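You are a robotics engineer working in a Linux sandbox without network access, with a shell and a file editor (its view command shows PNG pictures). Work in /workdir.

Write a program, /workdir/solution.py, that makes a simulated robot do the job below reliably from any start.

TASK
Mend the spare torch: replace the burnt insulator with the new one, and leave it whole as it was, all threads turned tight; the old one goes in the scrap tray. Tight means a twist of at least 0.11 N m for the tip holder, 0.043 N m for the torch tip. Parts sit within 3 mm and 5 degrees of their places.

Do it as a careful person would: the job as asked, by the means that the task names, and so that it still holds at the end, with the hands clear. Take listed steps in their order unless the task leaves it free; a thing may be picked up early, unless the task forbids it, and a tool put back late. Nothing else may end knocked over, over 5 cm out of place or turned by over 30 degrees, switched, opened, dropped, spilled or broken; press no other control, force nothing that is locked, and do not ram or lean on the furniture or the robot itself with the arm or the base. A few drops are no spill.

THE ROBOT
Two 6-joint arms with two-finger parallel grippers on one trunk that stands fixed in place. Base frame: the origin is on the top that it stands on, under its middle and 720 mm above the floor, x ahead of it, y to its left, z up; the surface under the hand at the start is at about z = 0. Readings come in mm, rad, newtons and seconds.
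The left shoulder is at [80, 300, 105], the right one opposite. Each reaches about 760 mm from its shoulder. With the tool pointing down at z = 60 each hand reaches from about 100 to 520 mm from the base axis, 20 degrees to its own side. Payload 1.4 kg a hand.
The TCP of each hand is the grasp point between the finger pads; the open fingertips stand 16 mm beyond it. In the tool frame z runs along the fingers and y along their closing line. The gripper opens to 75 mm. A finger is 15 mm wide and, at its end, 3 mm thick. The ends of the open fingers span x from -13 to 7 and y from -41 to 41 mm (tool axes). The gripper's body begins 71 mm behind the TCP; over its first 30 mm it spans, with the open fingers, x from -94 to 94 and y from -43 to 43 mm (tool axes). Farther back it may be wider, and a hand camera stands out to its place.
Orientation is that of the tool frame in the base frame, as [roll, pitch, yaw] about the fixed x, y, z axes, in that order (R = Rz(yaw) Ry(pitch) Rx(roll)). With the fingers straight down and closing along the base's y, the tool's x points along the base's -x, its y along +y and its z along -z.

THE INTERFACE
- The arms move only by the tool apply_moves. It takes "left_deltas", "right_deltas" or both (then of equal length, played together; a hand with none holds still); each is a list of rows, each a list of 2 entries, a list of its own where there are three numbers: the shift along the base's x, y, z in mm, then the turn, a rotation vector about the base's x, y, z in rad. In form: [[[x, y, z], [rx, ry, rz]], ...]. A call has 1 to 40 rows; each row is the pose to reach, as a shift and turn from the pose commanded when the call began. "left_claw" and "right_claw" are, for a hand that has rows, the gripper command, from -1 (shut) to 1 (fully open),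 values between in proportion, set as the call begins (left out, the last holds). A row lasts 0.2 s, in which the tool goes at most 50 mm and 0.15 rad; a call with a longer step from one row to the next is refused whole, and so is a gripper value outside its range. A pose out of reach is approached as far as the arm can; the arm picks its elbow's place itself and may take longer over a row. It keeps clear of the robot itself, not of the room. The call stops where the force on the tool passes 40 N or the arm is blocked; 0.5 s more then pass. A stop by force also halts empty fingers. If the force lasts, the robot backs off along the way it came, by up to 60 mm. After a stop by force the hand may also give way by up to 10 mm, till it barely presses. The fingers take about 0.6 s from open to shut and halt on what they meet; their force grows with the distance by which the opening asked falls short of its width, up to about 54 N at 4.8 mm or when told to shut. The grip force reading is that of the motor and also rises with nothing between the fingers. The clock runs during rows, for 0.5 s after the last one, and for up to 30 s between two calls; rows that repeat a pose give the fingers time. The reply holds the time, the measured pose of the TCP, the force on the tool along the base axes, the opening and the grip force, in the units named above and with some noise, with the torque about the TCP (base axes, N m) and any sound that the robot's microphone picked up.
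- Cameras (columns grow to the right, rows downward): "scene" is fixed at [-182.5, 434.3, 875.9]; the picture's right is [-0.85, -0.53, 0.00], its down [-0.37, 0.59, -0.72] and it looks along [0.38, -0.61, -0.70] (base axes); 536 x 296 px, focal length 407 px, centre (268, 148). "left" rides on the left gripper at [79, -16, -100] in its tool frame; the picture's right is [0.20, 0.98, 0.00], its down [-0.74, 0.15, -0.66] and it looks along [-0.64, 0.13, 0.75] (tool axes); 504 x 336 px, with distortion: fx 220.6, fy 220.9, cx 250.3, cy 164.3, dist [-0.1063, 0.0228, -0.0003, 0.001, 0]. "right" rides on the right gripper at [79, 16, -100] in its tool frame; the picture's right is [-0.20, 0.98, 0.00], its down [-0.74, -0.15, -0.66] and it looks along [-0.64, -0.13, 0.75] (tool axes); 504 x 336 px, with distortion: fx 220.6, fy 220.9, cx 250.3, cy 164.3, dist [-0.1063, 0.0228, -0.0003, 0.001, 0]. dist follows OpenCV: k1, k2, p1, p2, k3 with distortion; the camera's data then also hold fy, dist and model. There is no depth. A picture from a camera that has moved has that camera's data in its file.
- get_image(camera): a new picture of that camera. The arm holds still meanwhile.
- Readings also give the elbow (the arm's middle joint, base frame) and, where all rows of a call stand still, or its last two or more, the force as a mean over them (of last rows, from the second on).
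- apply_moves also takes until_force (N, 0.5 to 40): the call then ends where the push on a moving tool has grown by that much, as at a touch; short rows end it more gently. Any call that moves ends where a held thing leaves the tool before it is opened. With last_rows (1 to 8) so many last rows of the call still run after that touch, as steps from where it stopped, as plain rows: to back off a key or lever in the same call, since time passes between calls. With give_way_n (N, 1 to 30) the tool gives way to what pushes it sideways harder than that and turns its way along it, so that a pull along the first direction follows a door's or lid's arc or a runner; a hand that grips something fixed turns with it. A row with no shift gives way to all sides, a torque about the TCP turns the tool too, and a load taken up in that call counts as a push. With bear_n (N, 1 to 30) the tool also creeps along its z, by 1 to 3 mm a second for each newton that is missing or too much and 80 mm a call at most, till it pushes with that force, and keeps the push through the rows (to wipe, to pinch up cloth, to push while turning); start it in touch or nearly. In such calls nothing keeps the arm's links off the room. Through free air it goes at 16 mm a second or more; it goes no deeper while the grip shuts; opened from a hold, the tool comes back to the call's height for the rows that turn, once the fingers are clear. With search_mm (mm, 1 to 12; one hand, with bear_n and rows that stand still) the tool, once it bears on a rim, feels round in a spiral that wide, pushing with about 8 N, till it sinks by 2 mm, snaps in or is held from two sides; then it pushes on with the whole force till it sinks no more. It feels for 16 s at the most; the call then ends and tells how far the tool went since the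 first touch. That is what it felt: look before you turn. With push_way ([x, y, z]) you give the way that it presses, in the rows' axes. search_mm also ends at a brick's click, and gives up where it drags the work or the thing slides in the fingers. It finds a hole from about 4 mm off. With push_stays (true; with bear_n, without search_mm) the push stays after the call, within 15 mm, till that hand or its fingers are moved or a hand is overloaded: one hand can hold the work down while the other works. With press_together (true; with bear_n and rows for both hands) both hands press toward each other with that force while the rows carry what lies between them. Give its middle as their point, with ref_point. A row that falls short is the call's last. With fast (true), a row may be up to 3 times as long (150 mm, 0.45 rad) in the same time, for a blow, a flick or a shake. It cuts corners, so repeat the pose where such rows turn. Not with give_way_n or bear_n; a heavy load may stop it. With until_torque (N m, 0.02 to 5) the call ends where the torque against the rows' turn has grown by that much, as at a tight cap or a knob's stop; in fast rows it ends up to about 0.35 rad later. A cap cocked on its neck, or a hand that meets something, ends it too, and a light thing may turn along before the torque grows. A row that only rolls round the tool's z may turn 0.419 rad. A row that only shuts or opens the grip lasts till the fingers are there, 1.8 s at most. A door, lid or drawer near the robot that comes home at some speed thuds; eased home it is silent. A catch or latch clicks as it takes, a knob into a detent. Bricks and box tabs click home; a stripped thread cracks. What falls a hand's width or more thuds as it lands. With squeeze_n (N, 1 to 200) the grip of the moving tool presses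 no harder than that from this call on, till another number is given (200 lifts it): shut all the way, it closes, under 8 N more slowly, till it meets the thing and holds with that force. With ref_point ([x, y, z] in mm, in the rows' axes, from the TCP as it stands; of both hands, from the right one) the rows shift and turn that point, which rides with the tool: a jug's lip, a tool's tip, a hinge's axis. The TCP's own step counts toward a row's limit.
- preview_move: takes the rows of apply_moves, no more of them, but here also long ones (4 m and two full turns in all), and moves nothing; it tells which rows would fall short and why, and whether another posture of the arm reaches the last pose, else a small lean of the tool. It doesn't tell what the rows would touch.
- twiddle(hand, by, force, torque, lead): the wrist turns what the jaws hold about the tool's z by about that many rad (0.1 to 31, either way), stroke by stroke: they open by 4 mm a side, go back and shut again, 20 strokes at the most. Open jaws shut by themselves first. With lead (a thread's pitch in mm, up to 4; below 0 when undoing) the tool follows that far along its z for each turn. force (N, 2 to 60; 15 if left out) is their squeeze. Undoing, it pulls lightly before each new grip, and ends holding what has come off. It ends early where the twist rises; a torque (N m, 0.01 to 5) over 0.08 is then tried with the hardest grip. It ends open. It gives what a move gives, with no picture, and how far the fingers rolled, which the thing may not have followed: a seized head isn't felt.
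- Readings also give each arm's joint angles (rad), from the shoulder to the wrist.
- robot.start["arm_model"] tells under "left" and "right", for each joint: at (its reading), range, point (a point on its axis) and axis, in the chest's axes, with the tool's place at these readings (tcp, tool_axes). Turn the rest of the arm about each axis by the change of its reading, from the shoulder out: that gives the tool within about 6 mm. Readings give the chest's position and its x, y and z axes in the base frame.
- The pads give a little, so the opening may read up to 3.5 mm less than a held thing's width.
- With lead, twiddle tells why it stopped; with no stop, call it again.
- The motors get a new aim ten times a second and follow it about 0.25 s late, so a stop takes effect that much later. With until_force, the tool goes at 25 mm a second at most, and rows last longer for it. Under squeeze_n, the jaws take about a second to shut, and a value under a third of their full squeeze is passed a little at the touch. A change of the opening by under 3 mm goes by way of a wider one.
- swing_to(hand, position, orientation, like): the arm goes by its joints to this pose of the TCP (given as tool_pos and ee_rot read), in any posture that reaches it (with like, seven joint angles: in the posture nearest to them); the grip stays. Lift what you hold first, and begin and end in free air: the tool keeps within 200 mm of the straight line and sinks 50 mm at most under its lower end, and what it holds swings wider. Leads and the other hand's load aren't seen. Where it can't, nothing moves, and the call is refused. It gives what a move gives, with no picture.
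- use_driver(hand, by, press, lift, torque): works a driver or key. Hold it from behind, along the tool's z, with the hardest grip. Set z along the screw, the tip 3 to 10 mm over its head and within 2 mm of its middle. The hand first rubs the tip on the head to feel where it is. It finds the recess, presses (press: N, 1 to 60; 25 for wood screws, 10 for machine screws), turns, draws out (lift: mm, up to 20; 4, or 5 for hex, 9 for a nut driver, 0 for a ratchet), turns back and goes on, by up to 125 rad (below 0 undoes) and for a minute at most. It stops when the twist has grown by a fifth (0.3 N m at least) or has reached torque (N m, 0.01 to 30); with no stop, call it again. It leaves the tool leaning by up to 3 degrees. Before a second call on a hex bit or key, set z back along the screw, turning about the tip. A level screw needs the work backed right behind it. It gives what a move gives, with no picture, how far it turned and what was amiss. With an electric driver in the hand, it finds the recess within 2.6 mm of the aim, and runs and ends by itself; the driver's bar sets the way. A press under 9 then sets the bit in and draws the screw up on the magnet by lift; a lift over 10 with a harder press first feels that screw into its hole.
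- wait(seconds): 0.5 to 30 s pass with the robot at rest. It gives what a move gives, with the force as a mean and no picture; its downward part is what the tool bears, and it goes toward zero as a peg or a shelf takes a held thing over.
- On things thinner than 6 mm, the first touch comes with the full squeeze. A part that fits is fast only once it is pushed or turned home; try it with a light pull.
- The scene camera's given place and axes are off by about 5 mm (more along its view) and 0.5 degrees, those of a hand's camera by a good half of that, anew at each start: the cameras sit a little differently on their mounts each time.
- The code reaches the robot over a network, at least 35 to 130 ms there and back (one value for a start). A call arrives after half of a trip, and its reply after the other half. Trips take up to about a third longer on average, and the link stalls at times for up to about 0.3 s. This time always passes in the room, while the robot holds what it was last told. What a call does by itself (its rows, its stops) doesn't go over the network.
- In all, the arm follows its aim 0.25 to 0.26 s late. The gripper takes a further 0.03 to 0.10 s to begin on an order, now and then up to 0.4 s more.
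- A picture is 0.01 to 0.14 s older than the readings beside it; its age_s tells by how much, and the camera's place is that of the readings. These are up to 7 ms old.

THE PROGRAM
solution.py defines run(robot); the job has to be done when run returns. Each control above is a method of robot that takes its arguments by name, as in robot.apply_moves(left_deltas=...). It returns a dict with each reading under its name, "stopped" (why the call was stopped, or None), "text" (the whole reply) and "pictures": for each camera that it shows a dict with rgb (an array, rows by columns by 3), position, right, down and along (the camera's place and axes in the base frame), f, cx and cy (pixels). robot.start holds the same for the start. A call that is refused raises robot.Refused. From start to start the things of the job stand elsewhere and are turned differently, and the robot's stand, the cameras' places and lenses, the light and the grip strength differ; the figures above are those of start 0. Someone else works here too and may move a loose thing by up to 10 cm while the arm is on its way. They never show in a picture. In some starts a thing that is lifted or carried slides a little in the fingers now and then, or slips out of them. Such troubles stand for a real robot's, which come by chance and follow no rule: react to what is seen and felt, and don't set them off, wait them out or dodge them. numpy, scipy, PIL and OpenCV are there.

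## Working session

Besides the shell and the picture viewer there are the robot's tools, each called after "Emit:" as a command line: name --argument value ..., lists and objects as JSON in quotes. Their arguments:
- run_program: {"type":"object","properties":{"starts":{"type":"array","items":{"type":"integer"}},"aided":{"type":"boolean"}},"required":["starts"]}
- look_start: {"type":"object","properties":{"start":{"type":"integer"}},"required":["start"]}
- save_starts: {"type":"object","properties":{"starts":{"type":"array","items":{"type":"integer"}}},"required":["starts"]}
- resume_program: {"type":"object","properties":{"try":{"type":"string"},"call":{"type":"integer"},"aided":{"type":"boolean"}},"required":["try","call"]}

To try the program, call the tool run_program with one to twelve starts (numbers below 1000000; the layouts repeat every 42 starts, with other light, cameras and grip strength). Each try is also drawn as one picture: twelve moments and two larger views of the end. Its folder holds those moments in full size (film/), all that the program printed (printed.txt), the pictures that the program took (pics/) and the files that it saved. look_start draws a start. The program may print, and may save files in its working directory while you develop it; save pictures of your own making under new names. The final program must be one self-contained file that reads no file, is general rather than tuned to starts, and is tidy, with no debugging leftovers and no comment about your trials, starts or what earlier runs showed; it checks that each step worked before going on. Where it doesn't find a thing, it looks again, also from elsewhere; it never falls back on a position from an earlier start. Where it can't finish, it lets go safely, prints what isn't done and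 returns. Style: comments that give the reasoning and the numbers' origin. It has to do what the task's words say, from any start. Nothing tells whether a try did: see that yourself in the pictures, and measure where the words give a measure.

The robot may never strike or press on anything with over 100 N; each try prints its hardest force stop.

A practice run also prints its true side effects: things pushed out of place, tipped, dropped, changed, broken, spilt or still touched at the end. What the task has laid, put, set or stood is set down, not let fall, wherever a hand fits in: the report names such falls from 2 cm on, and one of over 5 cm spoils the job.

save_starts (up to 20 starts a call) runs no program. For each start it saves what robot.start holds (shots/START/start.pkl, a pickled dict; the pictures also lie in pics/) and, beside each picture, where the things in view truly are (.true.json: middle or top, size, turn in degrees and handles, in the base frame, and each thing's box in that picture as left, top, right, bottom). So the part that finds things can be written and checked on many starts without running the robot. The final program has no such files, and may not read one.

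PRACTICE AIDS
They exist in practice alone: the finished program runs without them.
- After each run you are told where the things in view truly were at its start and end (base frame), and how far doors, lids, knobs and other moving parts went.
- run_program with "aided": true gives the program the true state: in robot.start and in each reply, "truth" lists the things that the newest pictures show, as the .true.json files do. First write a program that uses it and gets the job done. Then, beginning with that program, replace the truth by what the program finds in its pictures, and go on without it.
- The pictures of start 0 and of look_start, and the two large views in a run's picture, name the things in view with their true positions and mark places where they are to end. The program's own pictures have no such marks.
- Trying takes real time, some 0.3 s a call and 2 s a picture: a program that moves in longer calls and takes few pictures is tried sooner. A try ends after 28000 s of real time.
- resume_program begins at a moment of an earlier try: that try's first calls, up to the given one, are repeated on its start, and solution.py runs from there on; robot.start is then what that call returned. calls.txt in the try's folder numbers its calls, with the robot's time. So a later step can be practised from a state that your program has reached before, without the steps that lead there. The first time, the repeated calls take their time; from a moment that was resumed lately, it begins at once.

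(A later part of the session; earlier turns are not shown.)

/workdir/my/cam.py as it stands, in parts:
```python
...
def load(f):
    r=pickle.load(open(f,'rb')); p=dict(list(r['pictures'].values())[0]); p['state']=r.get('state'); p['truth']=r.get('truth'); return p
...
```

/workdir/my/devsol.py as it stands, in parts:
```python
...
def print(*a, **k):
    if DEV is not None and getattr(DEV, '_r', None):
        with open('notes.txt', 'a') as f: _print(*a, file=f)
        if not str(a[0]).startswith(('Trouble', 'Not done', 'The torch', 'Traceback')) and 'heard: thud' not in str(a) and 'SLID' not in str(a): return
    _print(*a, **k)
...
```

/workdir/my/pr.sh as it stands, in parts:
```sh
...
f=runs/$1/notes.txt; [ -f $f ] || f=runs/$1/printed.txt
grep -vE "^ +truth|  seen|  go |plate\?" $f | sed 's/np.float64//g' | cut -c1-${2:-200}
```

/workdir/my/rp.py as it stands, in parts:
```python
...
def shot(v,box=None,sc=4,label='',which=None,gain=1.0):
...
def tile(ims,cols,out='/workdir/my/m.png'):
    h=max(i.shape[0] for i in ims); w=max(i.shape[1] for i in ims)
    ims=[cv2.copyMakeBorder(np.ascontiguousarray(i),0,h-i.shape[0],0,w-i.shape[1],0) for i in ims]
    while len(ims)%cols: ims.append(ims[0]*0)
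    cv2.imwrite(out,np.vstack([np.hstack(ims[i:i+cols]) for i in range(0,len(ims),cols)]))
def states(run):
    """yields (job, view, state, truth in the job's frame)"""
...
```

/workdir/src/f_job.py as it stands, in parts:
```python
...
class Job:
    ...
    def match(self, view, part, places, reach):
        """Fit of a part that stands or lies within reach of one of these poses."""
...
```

```bash
cd /workdir; cat > my/moves.py <<'EOF'
"""moves.py run... : where each thing was at each picture, when it changed"""
import sys,pickle,numpy as np
for run in sys.argv[1:]:
    start,log,st=pickle.load(open(f'/workdir/runs/{run}/log.pkl','rb')); last={}; print(run,{k:v['call'] for k,v in st.items()})
    for i,(n,k,r) in enumerate([(0,0,start)]+log):
        for t in r.get('truth') or []:
            if 'centre' not in t or t['name']=='torch tip': continue
            c=np.array(t['centre']); o=last.get(t['name'])
            if c[2]>50 and t['name']!='leaflet': last[t['name']]=None; continue
            if o is not None and np.linalg.norm(c-o[0])>4 and c[2]<o[0][2]+5: print('  ',t['name'],o[0],f'(call {o[1]}) ->',c,f'(call {i})',round(np.linalg.norm(c-o[0])),'clock',r['clock'],'hands',np.round(r['right_tool_pos']),np.round(r['left_tool_pos']))
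            last[t['name']]=(c,i)
EOF
python my/moves.py 031_start{46,91,57,124,60,106} 028_start{46,48,50,51} 027_start{43,48,49,50,64} 026_start16
```

```text
031_start46 {0: 0, 1: 20, 2: 38, 3: 99, 4: 116, 5: 132}
   tip holder [183.  -8.  47.] (call 94) -> [181.  -7.  11.] (call 95) 36 clock 228.7 hands [169.  13.  22.] [187. 388. 194.]
   gas diffuser [ 116. -109.   47.] (call 111) -> [ 115. -108.    9.] (call 112) 38 clock 260.2 hands [100. -86.  24.] [187. 388. 194.]
   burnt insulator [193.  99.  48.] (call 127) -> [193.  98.  10.] (call 128) 38 clock 292.0 hands [180. 116.  32.] [187. 388. 194.]
   new insulator [277. -80.   6.] (call 133) -> [ 308. -170.    6.] (call 134) 95 clock 305.4 hands [272. -62.  60.] [187. 388. 194.]
031_start91 {0: 0, 1: 20, 2: 38, 3: 98, 4: 114, 5: 130, 6: 154}
   gas diffuser [ 272. -103.   48.] (call 109) -> [ 272. -103.    9.] (call 110) 39 clock 256.0 hands [267. -92.  23.] [187. 387. 192.]
   burnt insulator [231.  15.  48.] (call 125) -> [230.  13.  10.] (call 126) 38 clock 289.5 hands [224.  25.  26.] [188. 387. 192.]
   gas diffuser [ 272. -103.    9.] (call 155) -> [ 306. -142.    9.] (call 156) 52 clock 348.7 hands [266. -94.  60.] [188. 387. 192.]
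031_start57 {0: 0, 1: 20, 2: 38, 3: 104, 4: 120, 5: 137, 6: 160, 7: 184, 8: 289, 9: 301, 10: 330}
   tip holder [ 262. -202.   50.] (call 99) -> [ 261. -203.   11.] (call 100) 39 clock 225.7 hands [ 261. -202.   20.] [188. 388. 192.]
   gas diffuser [167.  12.  46.] (call 115) -> [166.  12.   9.] (call 116) 37 clock 257.1 hands [163.  14.  23.] [188. 388. 192.]
   burnt insulator [170. 106.  45.] (call 132) -> [171. 108.  10.] (call 133) 35 clock 292.5 hands [168. 106.  28.] [188. 388. 192.]
   tip holder [ 262. -202.   22.] (call 198) -> [ 262. -202.   11.] (call 199) 11 clock 401.9 hands [ 258. -204.   57.] [189. 388. 192.]
031_start124 {0: 0, 1: 52, 2: 74, 3: 168, 4: 184, 5: 201}
   tip holder [ 204. -105.   47.] (call 163) -> [ 204. -104.   11.] (call 164) 36 clock 330.9 hands [ 205. -107.   26.] [170. 395. 191.]
   gas diffuser [190. -35.  48.] (call 179) -> [192. -37.   9.] (call 180) 39 clock 360.0 hands [194. -40.  25.] [170. 395. 191.]
   burnt insulator [172.  78.  46.] (call 196) -> [173.  75.  10.] (call 197) 36 clock 392.5 hands [176.  67.  29.] [170. 395. 191.]
031_start60 {0: 0, 1: 20, 2: 36, 3: 101, 4: 119, 5: 136, 6: 210}
   tip holder [ 260. -280.   49.] (call 96) -> [ 259. -281.   11.] (call 97) 38 clock 231.8 hands [ 259. -277.   21.] [184. 388. 192.]
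   gas diffuser [ 247. -394.   45.] (call 114) -> [ 245. -393.    9.] (call 115) 36 clock 278.6 hands [ 244. -399.   21.] [184. 388. 192.]
   burnt insulator [273. 189.  44.] (call 131) -> [273. 190.  10.] (call 132) 34 clock 323.1 hands [266. 199.  34.] [184. 388. 192.]
   gas diffuser [ 245. -393.    9.] (call 212) -> [ 173. -384.    9.] (call 213) 73 clock 491.9 hands [ 243. -398.   55.] [182. 371. 181.]
   tip holder [ 256. -257.   48.] (call 235) -> [ 254. -258.   11.] (call 236) 37 clock 543.0 hands [ 254. -253.   23.] [182. 371. 180.]
031_start106 {0: 0, 1: 20, 2: 37, 3: 106, 4: 122, 5: 140, 6: 329, 7: 364, 8: 448, 9: 462, 10: 499}
   tip holder [ 276. -166.   50.] (call 101) -> [ 274. -167.   11.] (call 102) 39 clock 230.6 hands [ 274. -171.   22.] [181. 385. 186.]
   gas diffuser [ 276. -281.   48.] (call 117) -> [ 275. -281.    9.] (call 118) 39 clock 263.3 hands [ 274. -281.   22.] [181. 385. 186.]
   burnt insulator [236. 160.  43.] (call 135) -> [237. 159.  10.] (call 136) 33 clock 301.4 hands [240. 150.  28.] [181. 385. 186.]
   gas diffuser [ 275. -281.    9.] (call 333) -> [ 339. -251.    9.] (call 334) 71 clock 644.9 hands [ 273. -280.   60.] [183. 382. 184.]
028_start46 {0: 0, 1: 20, 2: 37, 3: 120, 4: 142, 5: 160, 6: 412, 7: 470, 8: 555, 9: 571, 10: 601}
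   tip holder [ 278. -341.   41.] (call 100) -> [ 278. -339.   11.] (call 101) 30 clock 231.2 hands [ 280. -342.   19.] [187. 386. 195.]
   gas diffuser [ 206. -435.   44.] (call 137) -> [ 205. -432.    9.] (call 138) 35 clock 296.4 hands [ 200. -446.   22.] [187. 386. 195.]
   burnt insulator [194.  98.  46.] (call 155) -> [194.  99.  10.] (call 156) 36 clock 338.7 hands [181. 118.  33.] [187. 386. 195.]
028_start48 {0: 0, 1: 20, 2: 42, 3: 110, 4: 128, 5: 145, 6: 184, 7: 207, 8: 295, 9: 312, 10: 343}
   tip holder [105. -95.  49.] (call 105) -> [104. -96.  11.] (call 106) 38 clock 232.8 hands [104. -91.  23.] [182. 385. 185.]
   gas diffuser [128.  22.  46.] (call 123) -> [127.  21.   9.] (call 124) 37 clock 264.1 hands [125.  26.  25.] [182. 385. 185.]
   burnt insulator [276. 193.  43.] (call 140) -> [276. 194.  10.] (call 141) 33 clock 300.4 hands [269. 198.  34.] [182. 385. 185.]
028_start50 {0: 0, 1: 20, 2: 37, 3: 94, 4: 111, 5: 129, 6: 155, 7: 178, 8: 259, 9: 270, 10: 301}
   gas diffuser [ 233. -391.   46.] (call 106) -> [ 232. -390.    9.] (call 107) 37 clock 254.5 hands [ 229. -389.   21.] [186. 386. 193.]
   burnt insulator [199.  64.  50.] (call 124) -> [198.  62.  10.] (call 125) 40 clock 295.3 hands [204.  62.  27.] [186. 386. 193.]
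028_start51 {0: 0, 1: 20, 2: 43, 3: 122, 4: 140, 5: 157, 6: 224, 7: 301}
   gas diffuser [ 264. -192.   49.] (call 135) -> [ 263. -194.    9.] (call 136) 40 clock 292.0 hands [ 262. -188.   19.] [183. 386. 192.]
   burnt insulator [228. 177.  47.] (call 152) -> [227. 174.  10.] (call 153) 37 clock 329.0 hands [220. 186.  30.] [183. 386. 192.]
027_start43 {0: 0, 1: 20, 2: 37, 3: 109, 4: 125, 5: 142, 6: 166, 7: 187, 8: 270, 9: 282, 10: 319}
   gas diffuser [309. -89.  47.] (call 120) -> [308. -90.   9.] (call 121) 38 clock 269.1 hands [307. -87.  20.] [184. 384. 192.]
   burnt insulator [195.  95.  48.] (call 137) -> [194.  94.  10.] (call 138) 38 clock 301.5 hands [191.  98.  28.] [184. 384. 191.]
027_start48 {0: 0, 1: 20, 2: 42}
027_start49 {0: 0, 1: 20, 2: 39, 3: 99, 4: 115, 5: 131, 6: 228, 7: 254, 8: 345, 9: 357, 10: 389}
   gas diffuser [ 270. -103.   47.] (call 110) -> [ 272. -103.    9.] (call 111) 38 clock 252.1 hands [268. -94.  23.] [185. 388. 190.]
   burnt insulator [230.  14.  48.] (call 126) -> [230.  13.  10.] (call 127) 38 clock 285.0 hands [223.  24.  28.] [185. 388. 190.]
027_start50 {0: 0, 1: 20, 2: 37, 3: 94, 4: 111, 5: 130}
   gas diffuser [ 232. -388.   47.] (call 106) -> [ 232. -387.    9.] (call 107) 38 clock 253.8 hands [ 230. -385.   20.] [186. 386. 193.]
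   burnt insulator [202.  63.  50.] (call 125) -> [201.  61.  10.] (call 126) 40 clock 296.0 hands [206.  61.  27.] [186. 386. 193.]
027_start64 {0: 0, 1: 30, 2: 47, 3: 114, 4: 131, 5: 147, 6: 195, 7: 221, 8: 311, 9: 324, 10: 355}
   tip holder [ 268. -198.   47.] (call 109) -> [ 267. -198.   11.] (call 110) 36 clock 247.2 hands [ 267. -202.   20.] [187. 389. 192.]
   gas diffuser [ 277. -312.   48.] (call 126) -> [ 277. -311.    9.] (call 127) 39 clock 282.2 hands [ 276. -309.   20.] [187. 389. 192.]
   burnt insulator [241. 163.  42.] (call 142) -> [240. 160.  10.] (call 143) 32 clock 317.9 hands [245. 149.  26.] [187. 389. 192.]
   burnt insulator [240. 160.  10.] (call 144) -> [247. 158.  10.] (call 145) 7 clock 319.9 hands [244. 149.  26.] [187. 389. 192.]
   scrap tray [239. 154.  14.] (call 144) -> [247. 152.  14.] (call 145) 8 clock 319.9 hands [244. 149.  26.] [187. 389. 192.]
026_start16 {0: 0, 1: 20, 2: 39, 3: 98, 4: 117, 5: 133, 6: 158, 7: 180, 8: 254, 9: 267, 10: 300}
   tip holder [164. -36.  46.] (call 93) -> [164. -35.  11.] (call 94) 35 clock 212.2 hands [166. -34.  21.] [185. 388. 193.]
   gas diffuser [260. -91.  44.] (call 112) -> [262. -91.   9.] (call 113) 35 clock 245.4 hands [264. -92.  23.] [185. 388. 193.]
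   burnt insulator [127.  67.  45.] (call 128) -> [127.  66.  10.] (call 129) 35 clock 277.8 hands [129.  65.  28.] [185. 388. 193.]
```

```bash
cd /workdir; cat > my/tr.sh <<'EOF'
#!/bin/bash
# tr.sh run from-pattern thing [lines]
sed -n "/$2/,\$p" runs/$1/notes.txt | grep -v "plate?" | sed 's/np.float64//g' | awk -v n="$3" '/truth/{ if (match($0,n" [^;]*")) {s=substr($0,RSTART,RLENGTH); if (s!=l) print "      T", s; l=s}; next} {print}' | cut -c1-170 | head -${4:-80}
EOF
chmod +x my/tr.sh; my/tr.sh 031_start91 "STEP 6" "gas diffuser" 400 | grep -v "  match\|  seen" | head -70
```

```text
[ 154] STEP 6 fitting the gas diffuser cpu 17.63
[ 154] plan gas diffuser ('right', (12.3), 'lean', (0.0), 'swing', (0.91))
[ 154] TAKE gas diffuser
[ 155] travel [107.39  -1.87  58.  ] clear 9 at 128.64 128.00 15
      T gas diffuser [306.0, -142.0, 9.0]
Trouble in fitting the gas diffuser: the gas diffuser is not where it was.
      go [ 0.  0. 51.] -> [-1.   1.2  0.1  0.1 -0.1 -0. ]
[ 160] FIND gas diffuser
[ 161] travel [ -5.96 -98.07 160.  ] clear 9 at 118.26 160.00 15
[ 177] travel [87.18 63.28 91.  ] clear 9 at 190.47 116.00 14
[ 179] travel [87.18 63.28 91.  ] clear 9 at 115.76 115.76 34
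[ 182] travel [-25.33 -79.34 160.  ] clear 9 at 116.17 160.00 34
[ 197] travel [ 12.4  115.47  91.  ] clear 9 at 191.00 191.00 15
[ 199] travel [ 12.4  115.47  91.  ] clear 15 at 128.11 128.11 34
[ 202] travel [-59.85 -58.46 160.  ] clear 9 at 117.17 160.00 35
[ 208] mount [  85.89  -15.   -110.2 ] 0.53 104
[ 210] mount [  79.72  -16.81 -100.09] 0.85 115
[ 224] travel [-57.92 267.14 160.  ] clear 15 at 189.59 160.00 3
[ 228] travel [ -10.41 -167.9    91.  ] clear 9 at 188.52 116.00 17
[ 229]   STOPPED ["right hand out of reach, approached as far as the arm can: row 24 (row 24: the arm would meet the robot's body; short by 10.0 mm and 0.0 rad)"]
Trouble in fitting the gas diffuser: the right hand was stopped (out of reach).
      go [0.  0.  8.5] -> [ 2.   0.4  5.1  0.2 -0.4  0.1]
[ 232] FIND gas diffuser
[ 234] travel [ 19.16 110.1   91.  ] clear 9 at 116.00 116.00 17
[ 236] travel [ 19.16 110.1   91.  ] clear 15 at 123.37 123.37 34
[ 240] travel [84.97 61.62 91.  ] clear 15 at 127.03 127.03 34
[ 243] travel [84.97 61.62 91.  ] clear 15 at 127.74 127.74 36
[ 246] travel [-26.25 -78.6  160.  ] clear 15 at 125.51 160.00 36
[ 263] travel [-14.66 -36.25  91.  ] clear 9 at 188.30 116.00 6
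[ 265] travel [-14.66 -36.25  91.  ] clear 9 at 115.36 115.36 34
[ 268] travel [-37.93 -70.21 160.  ] clear 9 at 114.47 160.00 32
```

```bash
cd /workdir; my/tr.sh 031_start91 "\[ 268\] travel" "gas diffuser" 900 | grep -v "  match\|  seen\|  go " | grep -i -B2 "stopped\|trouble" | cut -c1-220 | head -50; echo; my/tr.sh 031_start60 "STEP 5" "new insulator" 900 | grep -v "  seen" | head -130
```

```text
[ 327]   off by [ 0.16  0.53 -0.14 -0.07 -0.22  0.06]
[ 329]   shut 13.60 23.90
Trouble in fitting the gas diffuser: the fingers did not get hold of the gas diffuser.
--
[ 348] travel [-58.51 -59.05 160.  ] clear 15 at 189.58 160.00 3
[ 352] travel [-70.42 313.95  91.  ] clear 9 at 188.03 116.00 35
[ 353]   STOPPED ["left hand out of reach, approached as far as the arm can: row 38 (row 38: the arm would meet the robot's body; short by 8.0 mm and 0.07 rad)"]
Trouble in fitting the gas diffuser: the left hand was stopped (out of reach).
--
[ 415] travel [-58.27 -59.16 160.  ] clear 15 at 189.98 160.00 3
[ 419] travel [-70.31 313.92  91.  ] clear 9 at 187.68 116.00 35
[ 420]   STOPPED ["left hand out of reach, approached as far as the arm can: row 38 (row 38: the arm would meet the robot's body; short by 8.0 mm and 0.07 rad)"]
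Trouble in fitting the gas diffuser: the left hand was stopped (out of reach).
--
[ 469] travel [-58.07 -59.25 160.  ] clear 15 at 189.66 160.00 3
[ 473] travel [-70.5 314.5  91. ] clear 9 at 187.92 116.00 34
[ 475]   STOPPED ["left hand out of reach, approached as far as the arm can: row 1 (row 1: the arm would meet the robot's body; short by 8.0 mm and 0.0 rad)"]
Trouble in fitting the gas diffuser: the left hand was stopped (out of reach).
--
[ 525] travel [-57.64 -59.44 160.  ] clear 15 at 189.60 160.00 3
[ 529] travel [-70.43 315.69  91.  ] clear 9 at 188.75 116.00 35
[ 530]   STOPPED ["left hand out of reach, approached as far as the arm can: row 37 (row 37: the arm would meet the robot's body; short by 6.0 mm and 0.052 rad)"]
Trouble in fitting the gas diffuser: the left hand was stopped (out of reach).

[ 136] STEP 5 fitting the new insulator cpu 19.11
[ 136] plan new insulator ('right', (15.0), 'lean', (0.0), 'swing', (0.0))
[ 136] TAKE new insulator
[ 137] travel [-22.64 111.96  58.  ] clear 15 at 125.96 125.96 9
      T new insulator [191.0, 54.0, 6.0]
[ 139]   match new insulator  [-24.18 109.53   6.  ] 0.93 109 True
      go [-3.3 -3.4 -1.1] -> [-2.2 -0.5 -0.8 -0.3  0.1  0.1]
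      go [ -2.2  -0.5 -39.3] -> [-0.5  1.3  0.9 -0.  -0.1  0.1]
      go [-0.5  1.3  0.9] -> [-0.2  1.6  0.7  0.1 -0.1 -0. ]
      go [-0.2  1.6  0.7] -> [ 0.5  0.6  0.   0.3 -0.1 -0.3]
[ 144]   match new insulator  [-24.24 109.62   6.  ] 0.99 127 False
Trouble in fitting the new insulator: the fingers could not be set round the new insulator.
      go [ 0.   0.  90.9] -> [-1.4 -0.6 -0.3 -0.1  0.   0.2]
[ 147] FIND new insulator
[ 148]   match new insulator  [329.42  39.64   6.  ] 0.21 66 False
[ 148]   match new insulator lying [318.27  31.63  10.5 ] 0.52 48 False
[ 148]   match new insulator  [273.88  31.27   6.  ] 0.13 78 False
[ 148]   match new insulator lying [282.43  27.86  10.5 ] 0.30 70 False
[ 148]   match new insulator  [-24.2  109.39   6.  ] 0.80 88 True
[ 148]   match new insulator lying [-23.44 109.77  10.5 ] 0.45 67 True
[ 148] travel [-104.11 -118.65  160.  ] clear 15 at 120.78 160.00 18
[ 153] mount [  81.49  -14.31 -106.28] 0.50 109
[ 155] mount [  78.14  -15.37 -100.75] 0.80 115
[ 178] travel [-24.2  109.39  89.5 ] clear 9 at 185.77 114.50 13
[ 180]   match new insulator  [-18.98 104.21   6.  ] 1.00 89 True
[ 180]   match new insulator lying [-19.61 104.85  10.5 ] 0.59 81 True
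[ 180] plan new insulator ('right', (13.8), 'lean', (0.0), 'swing', (-0.39))
[ 180] TAKE new insulator
[ 180] travel [-83.38 211.69 160.  ] clear 9 at 115.04 160.00 10
[ 184] travel [-18.98 104.21  58.  ] clear 15 at 194.05 128.00 48
[ 187]   match new insulator  [-24.15 109.36   6.  ] 0.97 108 True
      go [-4.5  6.6  1.9] -> [-0.   0.7  1.2  0.1  0.2 -0.1]
      go [ -0.    0.7 -37.3] -> [-0.2  0.4  0.4  0.2  0.1  0. ]
[ 190]   match new insulator  [-24.2  109.07   6.  ] 0.96 129 True
[ 190]   off by [-1.28  0.13  1.2   0.38  0.14 -0.15]
[ 192]   shut 19.70 25.60
      T new insulator [191.0, 53.0, 39.0] tilt 1
[ 194]   held new insulator [-0.93  0.91 -0.07] 1.00 93 | slid [-1.99  1.93 -2.34] 1.00 92 opening 19.70
[ 194] PUT ON new insulator
[ 194] travel [ -0.78  -1.27 129.95] clear 9 at 119.73 129.95 10
      T new insulator [215.0, -53.0, 120.0]
[ 196]   held new insulator [-1.    0.92 -0.35] 0.94 93 | slid [-1.95  2.48  0.15] 0.93 91 opening 19.70
      go [-0.1 -3.  -8.8] -> [-0.  -2.1 -0.3 -0.2 -0.  -0.1]
      go [-0.  -2.1 -0.3] -> [ 0.1 -0.4 -0.2  0.  -0.1 -0. ]
      T new insulator [214.0, -55.0, 111.0] tilt 1
[ 199]   held new insulator [-0.89  0.88 -0.12] 0.90 93 | slid [-1.63  2.14  0.45] 0.91 91 opening 19.70
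[ 199]   off by [ 0.12 -0.77  0.12  0.24 -0.15 -0.07]
      go [ 0.1 -0.8 -8.9] -> [ 0.4 -1.1 -0.5  0.2 -0.  -0.2]
      go [ 0.4 -1.1 -0.5] -> [ 0.5 -0.2 -0.2  0.1  0.  -0.1]
      T new insulator [214.0, -56.0, 103.0]
[ 202]   held new insulator [-0.92  0.7   0.21] 0.89 93 | slid [-1.58  2.18  1.72] 0.93 91 opening 19.70
[ 202]   off by [ 0.56  0.11 -0.73  0.33 -0.21 -0.08]
[ 203]   lowered [-1.22 -0.66  3.29] [0.6, 1.7, 8.8] [-0.04, -0.01, 0.0]
[ 205]   lowered [-0.25  0.67 -5.27] [0.7, 0.4, 1.2] [0.0, -0.04, 0.0]
[ 206]   lowered [-0.26  0.64 -1.58] [0.6, 1.1, 6.8] [-0.06, 0.06, -0.03]
      go [ 0.   0.  49.2] -> [-0.5  0.5 -0.8 -0.1  0.1  0.1]
      T new insulator [215.0, -55.0, 68.0]
[ 210]   on torch new insulator [ 0.   -0.02 61.33] 0.76 103
[ 210] STEP 6 fitting the gas diffuser cpu 35.86
[ 210] plan gas diffuser ('right', (15.0), 'lean', (0.0), 'swing', (0.0))
[ 210] TAKE gas diffuser
[ 211] travel [  27.29 -340.29   58.  ] clear 9 at 218.00 218.00 33
[ 214]   match gas diffuser  [  21.29 -346.29   11.95] 0.00 116 True
Trouble in fitting the gas diffuser: the gas diffuser is not where it was.
      go [ 0.   0.  51.7] -> [ 1.8 -0.3 -0.8  0.   0.1  0.2]
[ 217] FIND gas diffuser
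[ 218]   match gas diffuser  [ 233.61 -241.42    9.  ] 0.10 31 False
[ 218]   match gas diffuser lying [ 211.2  -226.62   10.5 ] 0.22 78 False
[ 218]   match gas diffuser  [ 196.41 -155.02    9.  ] 0.24 101 False
[ 218]   match gas diffuser lying [ 197.96 -154.77   10.5 ] 0.61 77 False
[ 218]   match gas diffuser  [ 196.87 -155.15    9.  ] 0.25 101 False
[ 218]   match gas diffuser lying [ 197.91 -154.78   10.5 ] 0.60 77 False
[ 218]   match gas diffuser  [  50.07 -219.51    9.  ] 0.60 42 True
[ 218]   match gas diffuser lying [  41.75 -226.15   10.5 ] 0.87 38 True
[ 218]   match gas diffuser  [ -45.38 -331.61    9.  ] 0.92 95 True
[ 218]   match gas diffuser lying [ -45.2  -332.71   10.5 ] 0.37 70 True
[ 219] travel [ -45.38 -331.61   91.  ] clear 9 at 116.00 116.00 6
[ 221]   match gas diffuser  [ 266.73 -234.64    9.  ] 0.07 42 False
[ 221]   match gas diffuser lying [ 265.35 -234.28   10.5 ] 0.15 47 False
[ 221]   match gas diffuser  [ -43.95 -331.54    9.  ] 0.99 98 True
[ 221]   match gas diffuser lying [ -41.95 -331.41   10.5 ] 0.55 71 True
[ 221]   match gas diffuser  [  43.9  -222.88    9.  ] 0.24 46 True
[ 221]   match gas diffuser lying [  42.92 -226.35   10.5 ] 0.12 74 True
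[ 221]   match gas diffuser  [-129.13 -334.06    9.  ] 0.11 137 True
[ 221]   match gas diffuser lying [-131.51 -331.54   10.5 ] 0.20 84 True
[ 221] plan gas diffuser None
[ 221] plan gas diffuser None
[ 221] plan tip holder ('right', (11.5), 'lean', (0.0), 'swing', (-1.17))
[ 221] TAKE tip holder
[ 222] travel [  42.72 -229.44   76.72] clear 9 at 116.72 116.72 18
[ 224]   match tip holder  [  41.36 -224.61   25.72] 0.73 98 True
      go [-0.5  3.2 -0.9] -> [-0.3  0.2  0.3  0.1 -0.   0.1]
      go [ -0.3   0.2 -52.7] -> [ 2.4 -0.  -0.5 -0.  -0.1 -0. ]
      go [ 2.4 -0.  -0.5] -> [ 0.7  0.1 -0.4  0.1  0.2 -0. ]
[ 228]   match tip holder  [  40.59 -224.14   25.72] 0.64 143 True
[ 228]   off by [-0.11  0.55 -0.42  0.13  0.25 -0.01]
[ 230]   shut 16.60 37.60
[ 232]   held tip holder [-1.65  0.91 -0.95] 0.84 95 | slid [-2.31  1.71 -0.93] 0.88 93 opening 16.60
[ 232] park tip holder [ 258. -246.] 11.10 False
[ 232] SET DOWN tip holder
[ 232] travel [  39.55 -204.33   60.95] clear 9 at 129.04 129.04 34
[ 235]   held tip holder [-1.82  1.1  -0.89] 0.63 95 | slid [-3.51  3.69 -0.04] 0.80 96 opening 16.60
[ 236]   lowered [-2.2  -0.14  0.53] [-1.0, -0.2, 8.7] [-0.01, 0.02, 0.02]
      go [ 0.  0. 52.] -> [-0.1  1.  -1.1  0.1 -0.2  0.2]
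[ 240]   match tip holder  [  36.65 -206.08   25.53] 0.80 97 True
[ 240] plan gas diffuser None
[ 240] plan gas diffuser None
Trouble in fitting the gas diffuser: neither hand has a way to move the gas diffuser.
      go [ 0.   0.  32.4] -> [-0.3  0.9 -0.5  0.  -0.1  0.1]
[ 243] travel [ -13.33 -220.56  160.  ] clear 15 at 120.53 160.00 18
[ 258] plan gas diffuser None
[ 258] plan gas diffuser None
Trouble in fitting the gas diffuser: neither hand has a way to move the gas diffuser.
[ 260] travel [ -97.95 -121.21  160.  ] clear 15 at 189.10 160.00 4
[ 275] plan gas diffuser None
[ 275] plan gas diffuser None
Trouble in fitting the gas diffuser: neither hand has a way to move the gas diffuser.
[ 277] travel [ -95.48 -122.32  160.  ] clear 15 at 191.48 160.00 4
[ 292] plan gas diffuser None
[ 292] plan gas diffuser None
Trouble in fitting the gas diffuser: neither hand has a way to move the gas diffuser.
[ 294] travel [ -97.97 -121.2   160.  ] clear 15 at 189.58 160.00 4
[ 309] plan gas diffuser None
[ 309] plan gas diffuser None
Trouble in fitting the gas diffuser: neither hand has a way to move the gas diffuser.
[ 311] travel [ -98.77 -120.85  160.  ] clear 15 at 189.63 160.00 4
[ 326] plan gas diffuser None
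[ 326] plan gas diffuser None
Trouble in fitting the gas diffuser: neither hand has a way to move the gas diffuser.
[ 330] travel [ -96.61 -121.81  160.  ] clear 15 at 190.01 160.00 4
```

```bash
cd /workdir; my/tr.sh 031_start106 "STEP 5" "new insulator" 900 | grep -v "  seen\|lying" | grep -v "match.*False$" | head -150 | cut -c1-130; grep -c "" runs/031_start106/notes.txt; grep -B3 "could not be set" runs/031_start106/notes.txt | grep -v truth | cut -c1-150
```

```text
[ 140] STEP 5 fitting the new insulator cpu 12.23
[ 140] plan new insulator ('left', (-9.2), 'lean', (0.0), 'swing', (-2.08))
[ 140] TAKE new insulator
[ 140] travel [ -44.19 -148.56  160.  ] clear 15 at 127.43 160.00 23
[ 145] mount [ 76.01 -16.16 -98.37] 0.87 119
      T new insulator [21.0, 114.0, 6.0]
[ 157] travel [-36.18 114.42 140.  ] clear 15 at 189.86 140.00 8
[ 159] travel [-12.06  38.14 140.  ] clear 15 at 137.47 140.00 7
[ 162] travel [-142.2  123.8   58. ] clear 9 at 188.00 188.00 37
[ 165]   match new insulator  [-146.24  117.14    6.  ] 0.97 106 True
      go [-5.3 -7.7  0.6] -> [-0.9 -0.2 -0.6 -0.2 -0.1  0.1]
      go [ -0.9  -0.2 -39.1] -> [-2.3 -4.5 -1.6 -1.   0.4  0.1]
      go [-2.3 -4.5 -1.6] -> [-1.9 -4.7 -1.4 -1.   0.3 -0.1]
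      go [-1.9 -4.7 -1.4] -> [-2.6 -4.4 -1.4 -1.   0.3 -0.3]
[ 170]   match new insulator  [-148.11  117.54    6.  ] 0.95 117 True
[ 170]   off by [-4.49 -3.96 -1.41 -1.02  0.34 -0.28]
      go [-4.5 -4.  -1.4] -> [-3.6 -4.4 -1.4 -0.9  0.4 -0.2]
      go [-3.6 -4.4 -1.4] -> [-3.4 -4.2 -1.5 -0.8  0.5 -0.3]
      go [-3.4 -4.2 -1.5] -> [-2.8 -4.4 -1.5 -0.9  0.7 -0.2]
[ 174]   match new insulator  [-149.58  117.98    6.  ] 0.95 117 True
[ 174]   off by [-4.26 -3.92 -1.49 -0.88  0.71 -0.18]
      go [-4.3 -3.9 -1.5] -> [-4.4 -4.1 -1.4 -1.   0.8 -0.2]
      go [-4.4 -4.1 -1.4] -> [-4.2 -4.2 -1.4 -0.9  0.9 -0.3]
      go [-4.2 -4.2 -1.4] -> [-4.3 -4.2 -1.2 -0.9  0.9 -0.2]
[ 178]   match new insulator  [-149.22  118.13    6.  ] 0.95 117 True
[ 178]   off by [-3.96 -4.1  -1.17 -0.88  0.94 -0.19]
      go [-4.  -4.1 -1.2] -> [-4.  -4.1 -1.2 -0.9  0.9 -0.2]
      go [-4.  -4.1 -1.2] -> [-3.9 -4.1 -1.2 -0.9  1.  -0.1]
      go [-3.9 -4.1 -1.2] -> [-3.8 -4.1 -1.2 -0.8  1.1 -0.1]
[ 182]   match new insulator  [-149.3   118.17    6.  ] 0.97 117 True
[ 182]   off by [-3.91 -4.07 -1.17 -0.84  1.06 -0.14]
      go [-3.9 -4.1 -1.2] -> [-3.9 -4.1 -1.2 -0.8  1.1 -0.1]
      go [-3.9 -4.1 -1.2] -> [-3.9 -4.  -1.2 -0.8  1.1 -0.1]
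      go [-3.9 -4.  -1.2] -> [-3.8 -4.  -1.1 -0.8  1.1 -0.1]
[ 186]   match new insulator  [-149.34  118.06    6.  ] 0.97 117 True
[ 186]   off by [-3.85 -4.08 -1.06 -0.84  1.06 -0.14]
Trouble in fitting the new insulator: the fingers could not be set round the new insulator.
      go [ 0.   0.  88.9] -> [ 1.6  0.6  2.3  0.  -0.4  0.3]
[ 189] travel [-44.19 171.83 160.  ] clear 9 at 117.71 160.00 32
[ 205] plan new insulator ('left', (-9.6), 'lean', (0.0), 'swing', (2.21))
[ 205] TAKE new insulator
[ 206] travel [-149.34  118.06   58.  ] clear 15 at 189.59 128.00 35
[ 209]   match new insulator  [-143.81  117.88    6.  ] 0.96 106 True
      go [6.7 1.  3.2] -> [ 4.   0.   1.3 -0.6 -0.2  0.1]
      go [  4.    0.  -37.2] -> [ 2.4 -3.4 -0.6 -1.5  0.3  0.3]
      go [ 2.4 -3.4 -0.6] -> [ 2.8 -3.6 -0.7 -0.9 -0.1  0.2]
      go [ 2.8 -3.6 -0.7] -> [ 2.5 -3.6 -0.6 -1.   0.   0.2]
[ 214]   match new insulator  [-143.    117.54    6.  ] 0.94 127 True
[ 214]   off by [ 3.32 -3.9  -0.62 -0.99  0.03  0.21]
      go [ 3.3 -3.9 -0.6] -> [ 3.5 -3.9 -0.6 -0.9 -0.3  0.2]
      go [ 3.5 -3.9 -0.6] -> [ 2.6 -3.9 -0.4 -0.9 -0.3  0.3]
      go [ 2.6 -3.9 -0.4] -> [ 2.8 -3.7 -0.6 -0.9 -0.3  0.3]
[ 218]   match new insulator  [-142.67  117.32    6.  ] 0.97 127 True
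[ 218]   off by [ 3.14 -3.94 -0.62 -0.86 -0.32  0.34]
      go [ 3.1 -3.9 -0.6] -> [ 2.9 -3.8 -0.6 -0.8 -0.5  0.6]
      go [ 2.9 -3.8 -0.6] -> [ 2.6 -3.8 -0.5 -0.9 -0.4  0.5]
      go [ 2.6 -3.8 -0.5] -> [ 2.5 -3.8 -0.5 -0.9 -0.4  0.5]
[ 222]   match new insulator  [-142.25  117.17    6.  ] 0.97 127 True
[ 222]   off by [ 2.9  -3.99 -0.5  -0.88 -0.43  0.52]
      go [ 2.9 -4.  -0.5] -> [ 3.2 -3.8 -0.7 -0.8 -0.5  0.5]
      go [ 3.2 -3.8 -0.7] -> [ 2.8 -3.9 -0.5 -0.8 -0.5  0.5]
      go [ 2.8 -3.9 -0.5] -> [ 3.1 -3.6 -0.6 -0.8 -0.6  0.4]
[ 226]   match new insulator  [-142.44  116.83    6.  ] 0.98 127 True
[ 226]   off by [ 2.87 -3.94 -0.6  -0.8  -0.64  0.36]
      go [ 2.9 -3.9 -0.6] -> [ 2.8 -3.8 -0.5 -0.8 -0.6  0.2]
      go [ 2.8 -3.8 -0.5] -> [ 2.8 -3.8 -0.5 -0.9 -0.8  0.2]
      go [ 2.8 -3.8 -0.5] -> [ 2.9 -3.7 -0.6 -0.9 -0.8  0.1]
[ 230]   match new insulator  [-142.59  116.74    6.  ] 0.98 127 True
[ 230]   off by [ 2.8  -3.83 -0.58 -0.87 -0.79  0.13]
Trouble in fitting the new insulator: the fingers could not be set round the new insulator.
      go [ 0.   0.  89.7] -> [-3.4  3.9  1.1  0.6  0.5 -0.3]
[ 233] travel [-44.19 171.83 160.  ] clear 9 at 118.91 160.00 34
[ 249] plan new insulator ('left', (-12.2), 'lean', (0.6), 'swing', (-0.65))
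[ 249] TAKE new insulator
[ 250] travel [-138.27  120.37   58.  ] clear 15 at 190.18 128.00 15
[ 252]   match new insulator  [-147.99  113.68    6.  ] 0.98 108 True
      go [-8.5 -1.9  0.8] -> [-4.1  1.7  0.2  0.3 -0.4  0.2]
      go [ -4.1   1.7 -37.7] -> [-3.4 -0.9 -1.3 -0.8 -0.4 -0. ]
      go [-3.4 -0.9 -1.3] -> [-3.5 -0.9 -1.2 -0.5 -0.3  0.1]
      go [-3.5 -0.9 -1.2] -> [-3.4 -0.9 -1.2 -0.4 -0.2 -0. ]
[ 257]   match new insulator  [-150.79  110.83    6.  ] 0.78 108 True
[ 257]   off by [-6.24 -3.77 -1.24 -0.42 -0.22 -0.01]
      go [-6.2 -3.8 -1.2] -> [-5.8 -4.2 -0.6 -0.6  0.5  0.3]
      go [-5.8 -4.2 -0.6] -> [-5.8 -4.2 -0.6 -0.6  0.5  0.3]
      go [-5.8 -4.2 -0.6] -> [-5.7 -4.4 -0.2 -0.7  0.5  0.3]
[ 261]   match new insulator  [-149.99  112.98    6.  ] 0.86 110 True
[ 261]   off by [-4.89 -2.29 -0.22 -0.69  0.48  0.32]
      go [-4.9 -2.3 -0.2] -> [-5.  -1.7 -1.4 -0.4  0.6  0.3]
      go [-5.  -1.7 -1.4] -> [-4.7 -1.9 -1.5 -0.2  0.9  0.4]
      go [-4.7 -1.9 -1.5] -> [-4.8 -2.3 -0.3 -0.6  0.9  0.5]
[ 265]   match new insulator  [-149.92  113.38    6.  ] 0.86 110 True
[ 265]   off by [-4.71 -1.88 -0.35 -0.64  0.94  0.48]
      go [-4.7 -1.9 -0.3] -> [-4.6 -1.5 -1.4 -0.2  0.9  0.5]
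      go [-4.6 -1.5 -1.4] -> [-4.5 -1.5 -1.4 -0.1  1.   0.6]
      go [-4.5 -1.5 -1.4] -> [-4.5 -1.9 -0.6 -0.2  1.   0.5]
[ 269]   match new insulator  [-150.33  112.99    6.  ] 0.85 110 True
[ 269]   off by [-4.91 -2.3  -0.62 -0.22  0.97  0.55]
      go [-4.9 -2.3 -0.6] -> [-4.9 -2.3 -0.6 -0.2  1.   0.5]
      go [-4.9 -2.3 -0.6] -> [-4.9 -2.3 -0.6 -0.2  1.   0.5]
      go [-4.9 -2.3 -0.6] -> [-4.9 -2.3 -0.7 -0.2  1.   0.5]
[ 273]   match new insulator  [-150.49  112.87    6.  ] 0.84 110 True
[ 273]   off by [-5.06 -2.42 -0.72 -0.22  0.97  0.55]
Trouble in fitting the new insulator: the fingers could not be set round the new insulator.
      go [ 0.   0.  88.4] -> [-1.5  0.  -0.4  0.4 -1.1  0.1]
[ 276] travel [-44.19 171.83 160.  ] clear 15 at 120.39 160.00 15
[ 291] plan new insulator ('left', (-15.2), 'lean', (0.6), 'swing', (0.65))
[ 291] TAKE new insulator
[ 292] travel [-152.66  118.09   58.  ] clear 9 at 190.07 128.00 18
[ 294]   match new insulator  [-142.24  110.36    6.  ] 0.80 109 True
      go [ 8.2 -2.9  2.5] -> [-0.5  1.8  2.3  0.1  0.   0.4]
      go [ -0.5   1.8 -35.6] -> [-1.  -2.7 -2.4 -0.5  0.7  0.5]
      go [-1.  -2.7 -2.4] -> [-2.2 -2.9 -1.5 -0.7  0.7  0.1]
      go [-2.2 -2.9 -1.5] -> [-1.1 -3.  -1.6 -0.6  0.6  0.4]
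[ 299]   match new insulator  [-142.98  110.64    6.  ] 0.60 113 True
[ 299]   off by [-1.79 -2.76 -1.63 -0.6   0.61  0.45]
      go [-1.8 -2.8 -1.6] -> [-1.8 -2.8 -1.6 -0.6  0.6  0.4]
      go [-1.8 -2.8 -1.6] -> [-1.8 -2.7 -2.  -0.5  0.5  0.5]
      go [-1.8 -2.7 -2. ] -> [-1.9 -2.6 -2.  -0.4  0.7  0.4]
[ 303]   match new insulator  [-142.41  109.75    6.  ] 0.59 111 True
[ 303]   off by [-1.31 -3.47 -1.95 -0.43  0.66  0.45]
      go [-1.3 -3.5 -2. ] -> [-2.  -3.9 -1.  -0.7  0.7  0.2]
      go [-2.  -3.9 -1. ] -> [-2.  -3.9 -1.  -0.7  0.7  0.2]
      go [-2.  -3.9 -1. ] -> [-2.4 -4.  -0.8 -0.9  0.7  0. ]
[ 307]   match new insulator  [-142.57  112.39    6.  ] 0.81 114 True
[ 307]   off by [-2.55 -1.36 -0.78 -0.86  0.67  0.01]
      go [-2.6 -1.4 -0.8] -> [-1.1 -1.2 -2.4  0.4  0.4  0.2]
      go [-1.1 -1.2 -2.4] -> [-2.1 -1.7 -0.8 -0.1  0.6 -0.1]
      go [-2.1 -1.7 -0.8] -> [-2.1 -1.5 -0.9 -0.4  0.6 -0.1]
[ 311]   match new insulator  [-142.89  111.9     6.  ] 0.76 114 True
[ 311]   off by [-2.44 -2.   -0.86 -0.41  0.55 -0.12]
[ 313]   shut 19.40 24.40
      T new insulator [19.0, 113.0, 36.0]
[ 315]   held new insulator [-2.57 -1.03 -0.78] 0.49 92 | slid [ 1.02 -6.96  2.69] 0.60 92 opening 19.40
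[ 315] PUT ON new insulator
[ 315] travel [ -0.47   1.49 134.5 ] clear 9 at 137.65 137.65 22
      T new insulator [161.0, 2.0, 112.0] tilt 1
[ 317]   held new insulator [-2.61 -0.83 -0.71] 0.45 92 | slid [ 1.25 -7.26  2.58] 0.57 92 opening 19.40
      go [ 3.2 -2.4  2.1] -> [-0.5  4.8  0.9  1.  -0.4 -0. ]
      go [-0.5  4.8  0.9] -> [ 0.7  0.5  1.4  0.1  0.  -0. ]
      T new insulator [164.0, -2.0, 112.0]
[ 320]   held new insulator [-2.54 -0.87 -0.56] 0.45 92 | slid [ 1.28 -7.11  3.22] 0.54 93 opening 19.40
[ 320]   off by [ 0.61 -0.07  2.3   0.4   0.05  0.2 ]
      go [ 0.6 -0.1 -6.7] -> [-0.6  0.4  6.8 -0.2 -0.3 -0.5]
      go [-0.6  0.4  6.8] -> [ 1.3  0.8  2.1 -0.  -0.2  0.3]
      T new insulator [163.0, -2.0, 103.0]
[ 323]   held new insulator [-2.38 -0.82 -0.34] 0.47 93 | slid [ 1.06 -6.58  3.01] 0.48 93 opening 19.40
[ 323]   off by [ 1.18 -0.01  2.1   0.26 -0.14  0.23]
[ 324]   lowered [ 1.28 -2.21 -8.16] [-0.2, -0.1, 2.0] [0.03, 0.03, -0.01]
[ 325]   lowered [ 0.12 -2.49 -4.78] [-0.1, 2.0, 6.0] [0.13, 0.05, 0.07]
      go [ 0.   0.  47.9] -> [-0.5 -1.2  0.3  0.1 -0.  -0.1]
746
[ 186]   seen no plate 0.00 0
[ 186]   match new insulator  [-149.34  118.06    6.  ] 0.97 117 True
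[ 186]   off by [-3.85 -4.08 -1.06 -0.84  1.06 -0.14]
Trouble in fitting the new insulator: the fingers could not be set round the new insulator.
--
[ 230]   seen no plate 1.00 71
[ 230]   match new insulator  [-142.59  116.74    6.  ] 0.98 127 True
[ 230]   off by [ 2.8  -3.83 -0.58 -0.87 -0.79  0.13]
Trouble in fitting the new insulator: the fingers could not be set round the new insulator.
--
[ 273]   seen no plate 0.40 117
[ 273]   match new insulator  [-150.49  112.87    6.  ] 0.84 110 True
[ 273]   off by [-5.06 -2.42 -0.72 -0.22  0.97  0.55]
Trouble in fitting the new insulator: the fingers could not be set round the new insulator.
```

```bash
cd /workdir; cat > my/v1.py <<'EOF'
import sys; sys.path.insert(0,'/workdir/my')
from rp import *
ims=[]
for run,calls in (('031_start46',(135,139)),('031_start91',(157,161)),('031_start60',(214,221)),('031_start106',(335,339))):
    for job,v,s,T in states(run):
        if s['call'] in calls or s['call']-1 in calls[1:] and len(ims)%2: ims.append(shot(v,(20,10,580,390),1,f"{run} {s['call']}"))
tile(ims,2)
EOF
python my/v1.py
```

```text
(no output)
```

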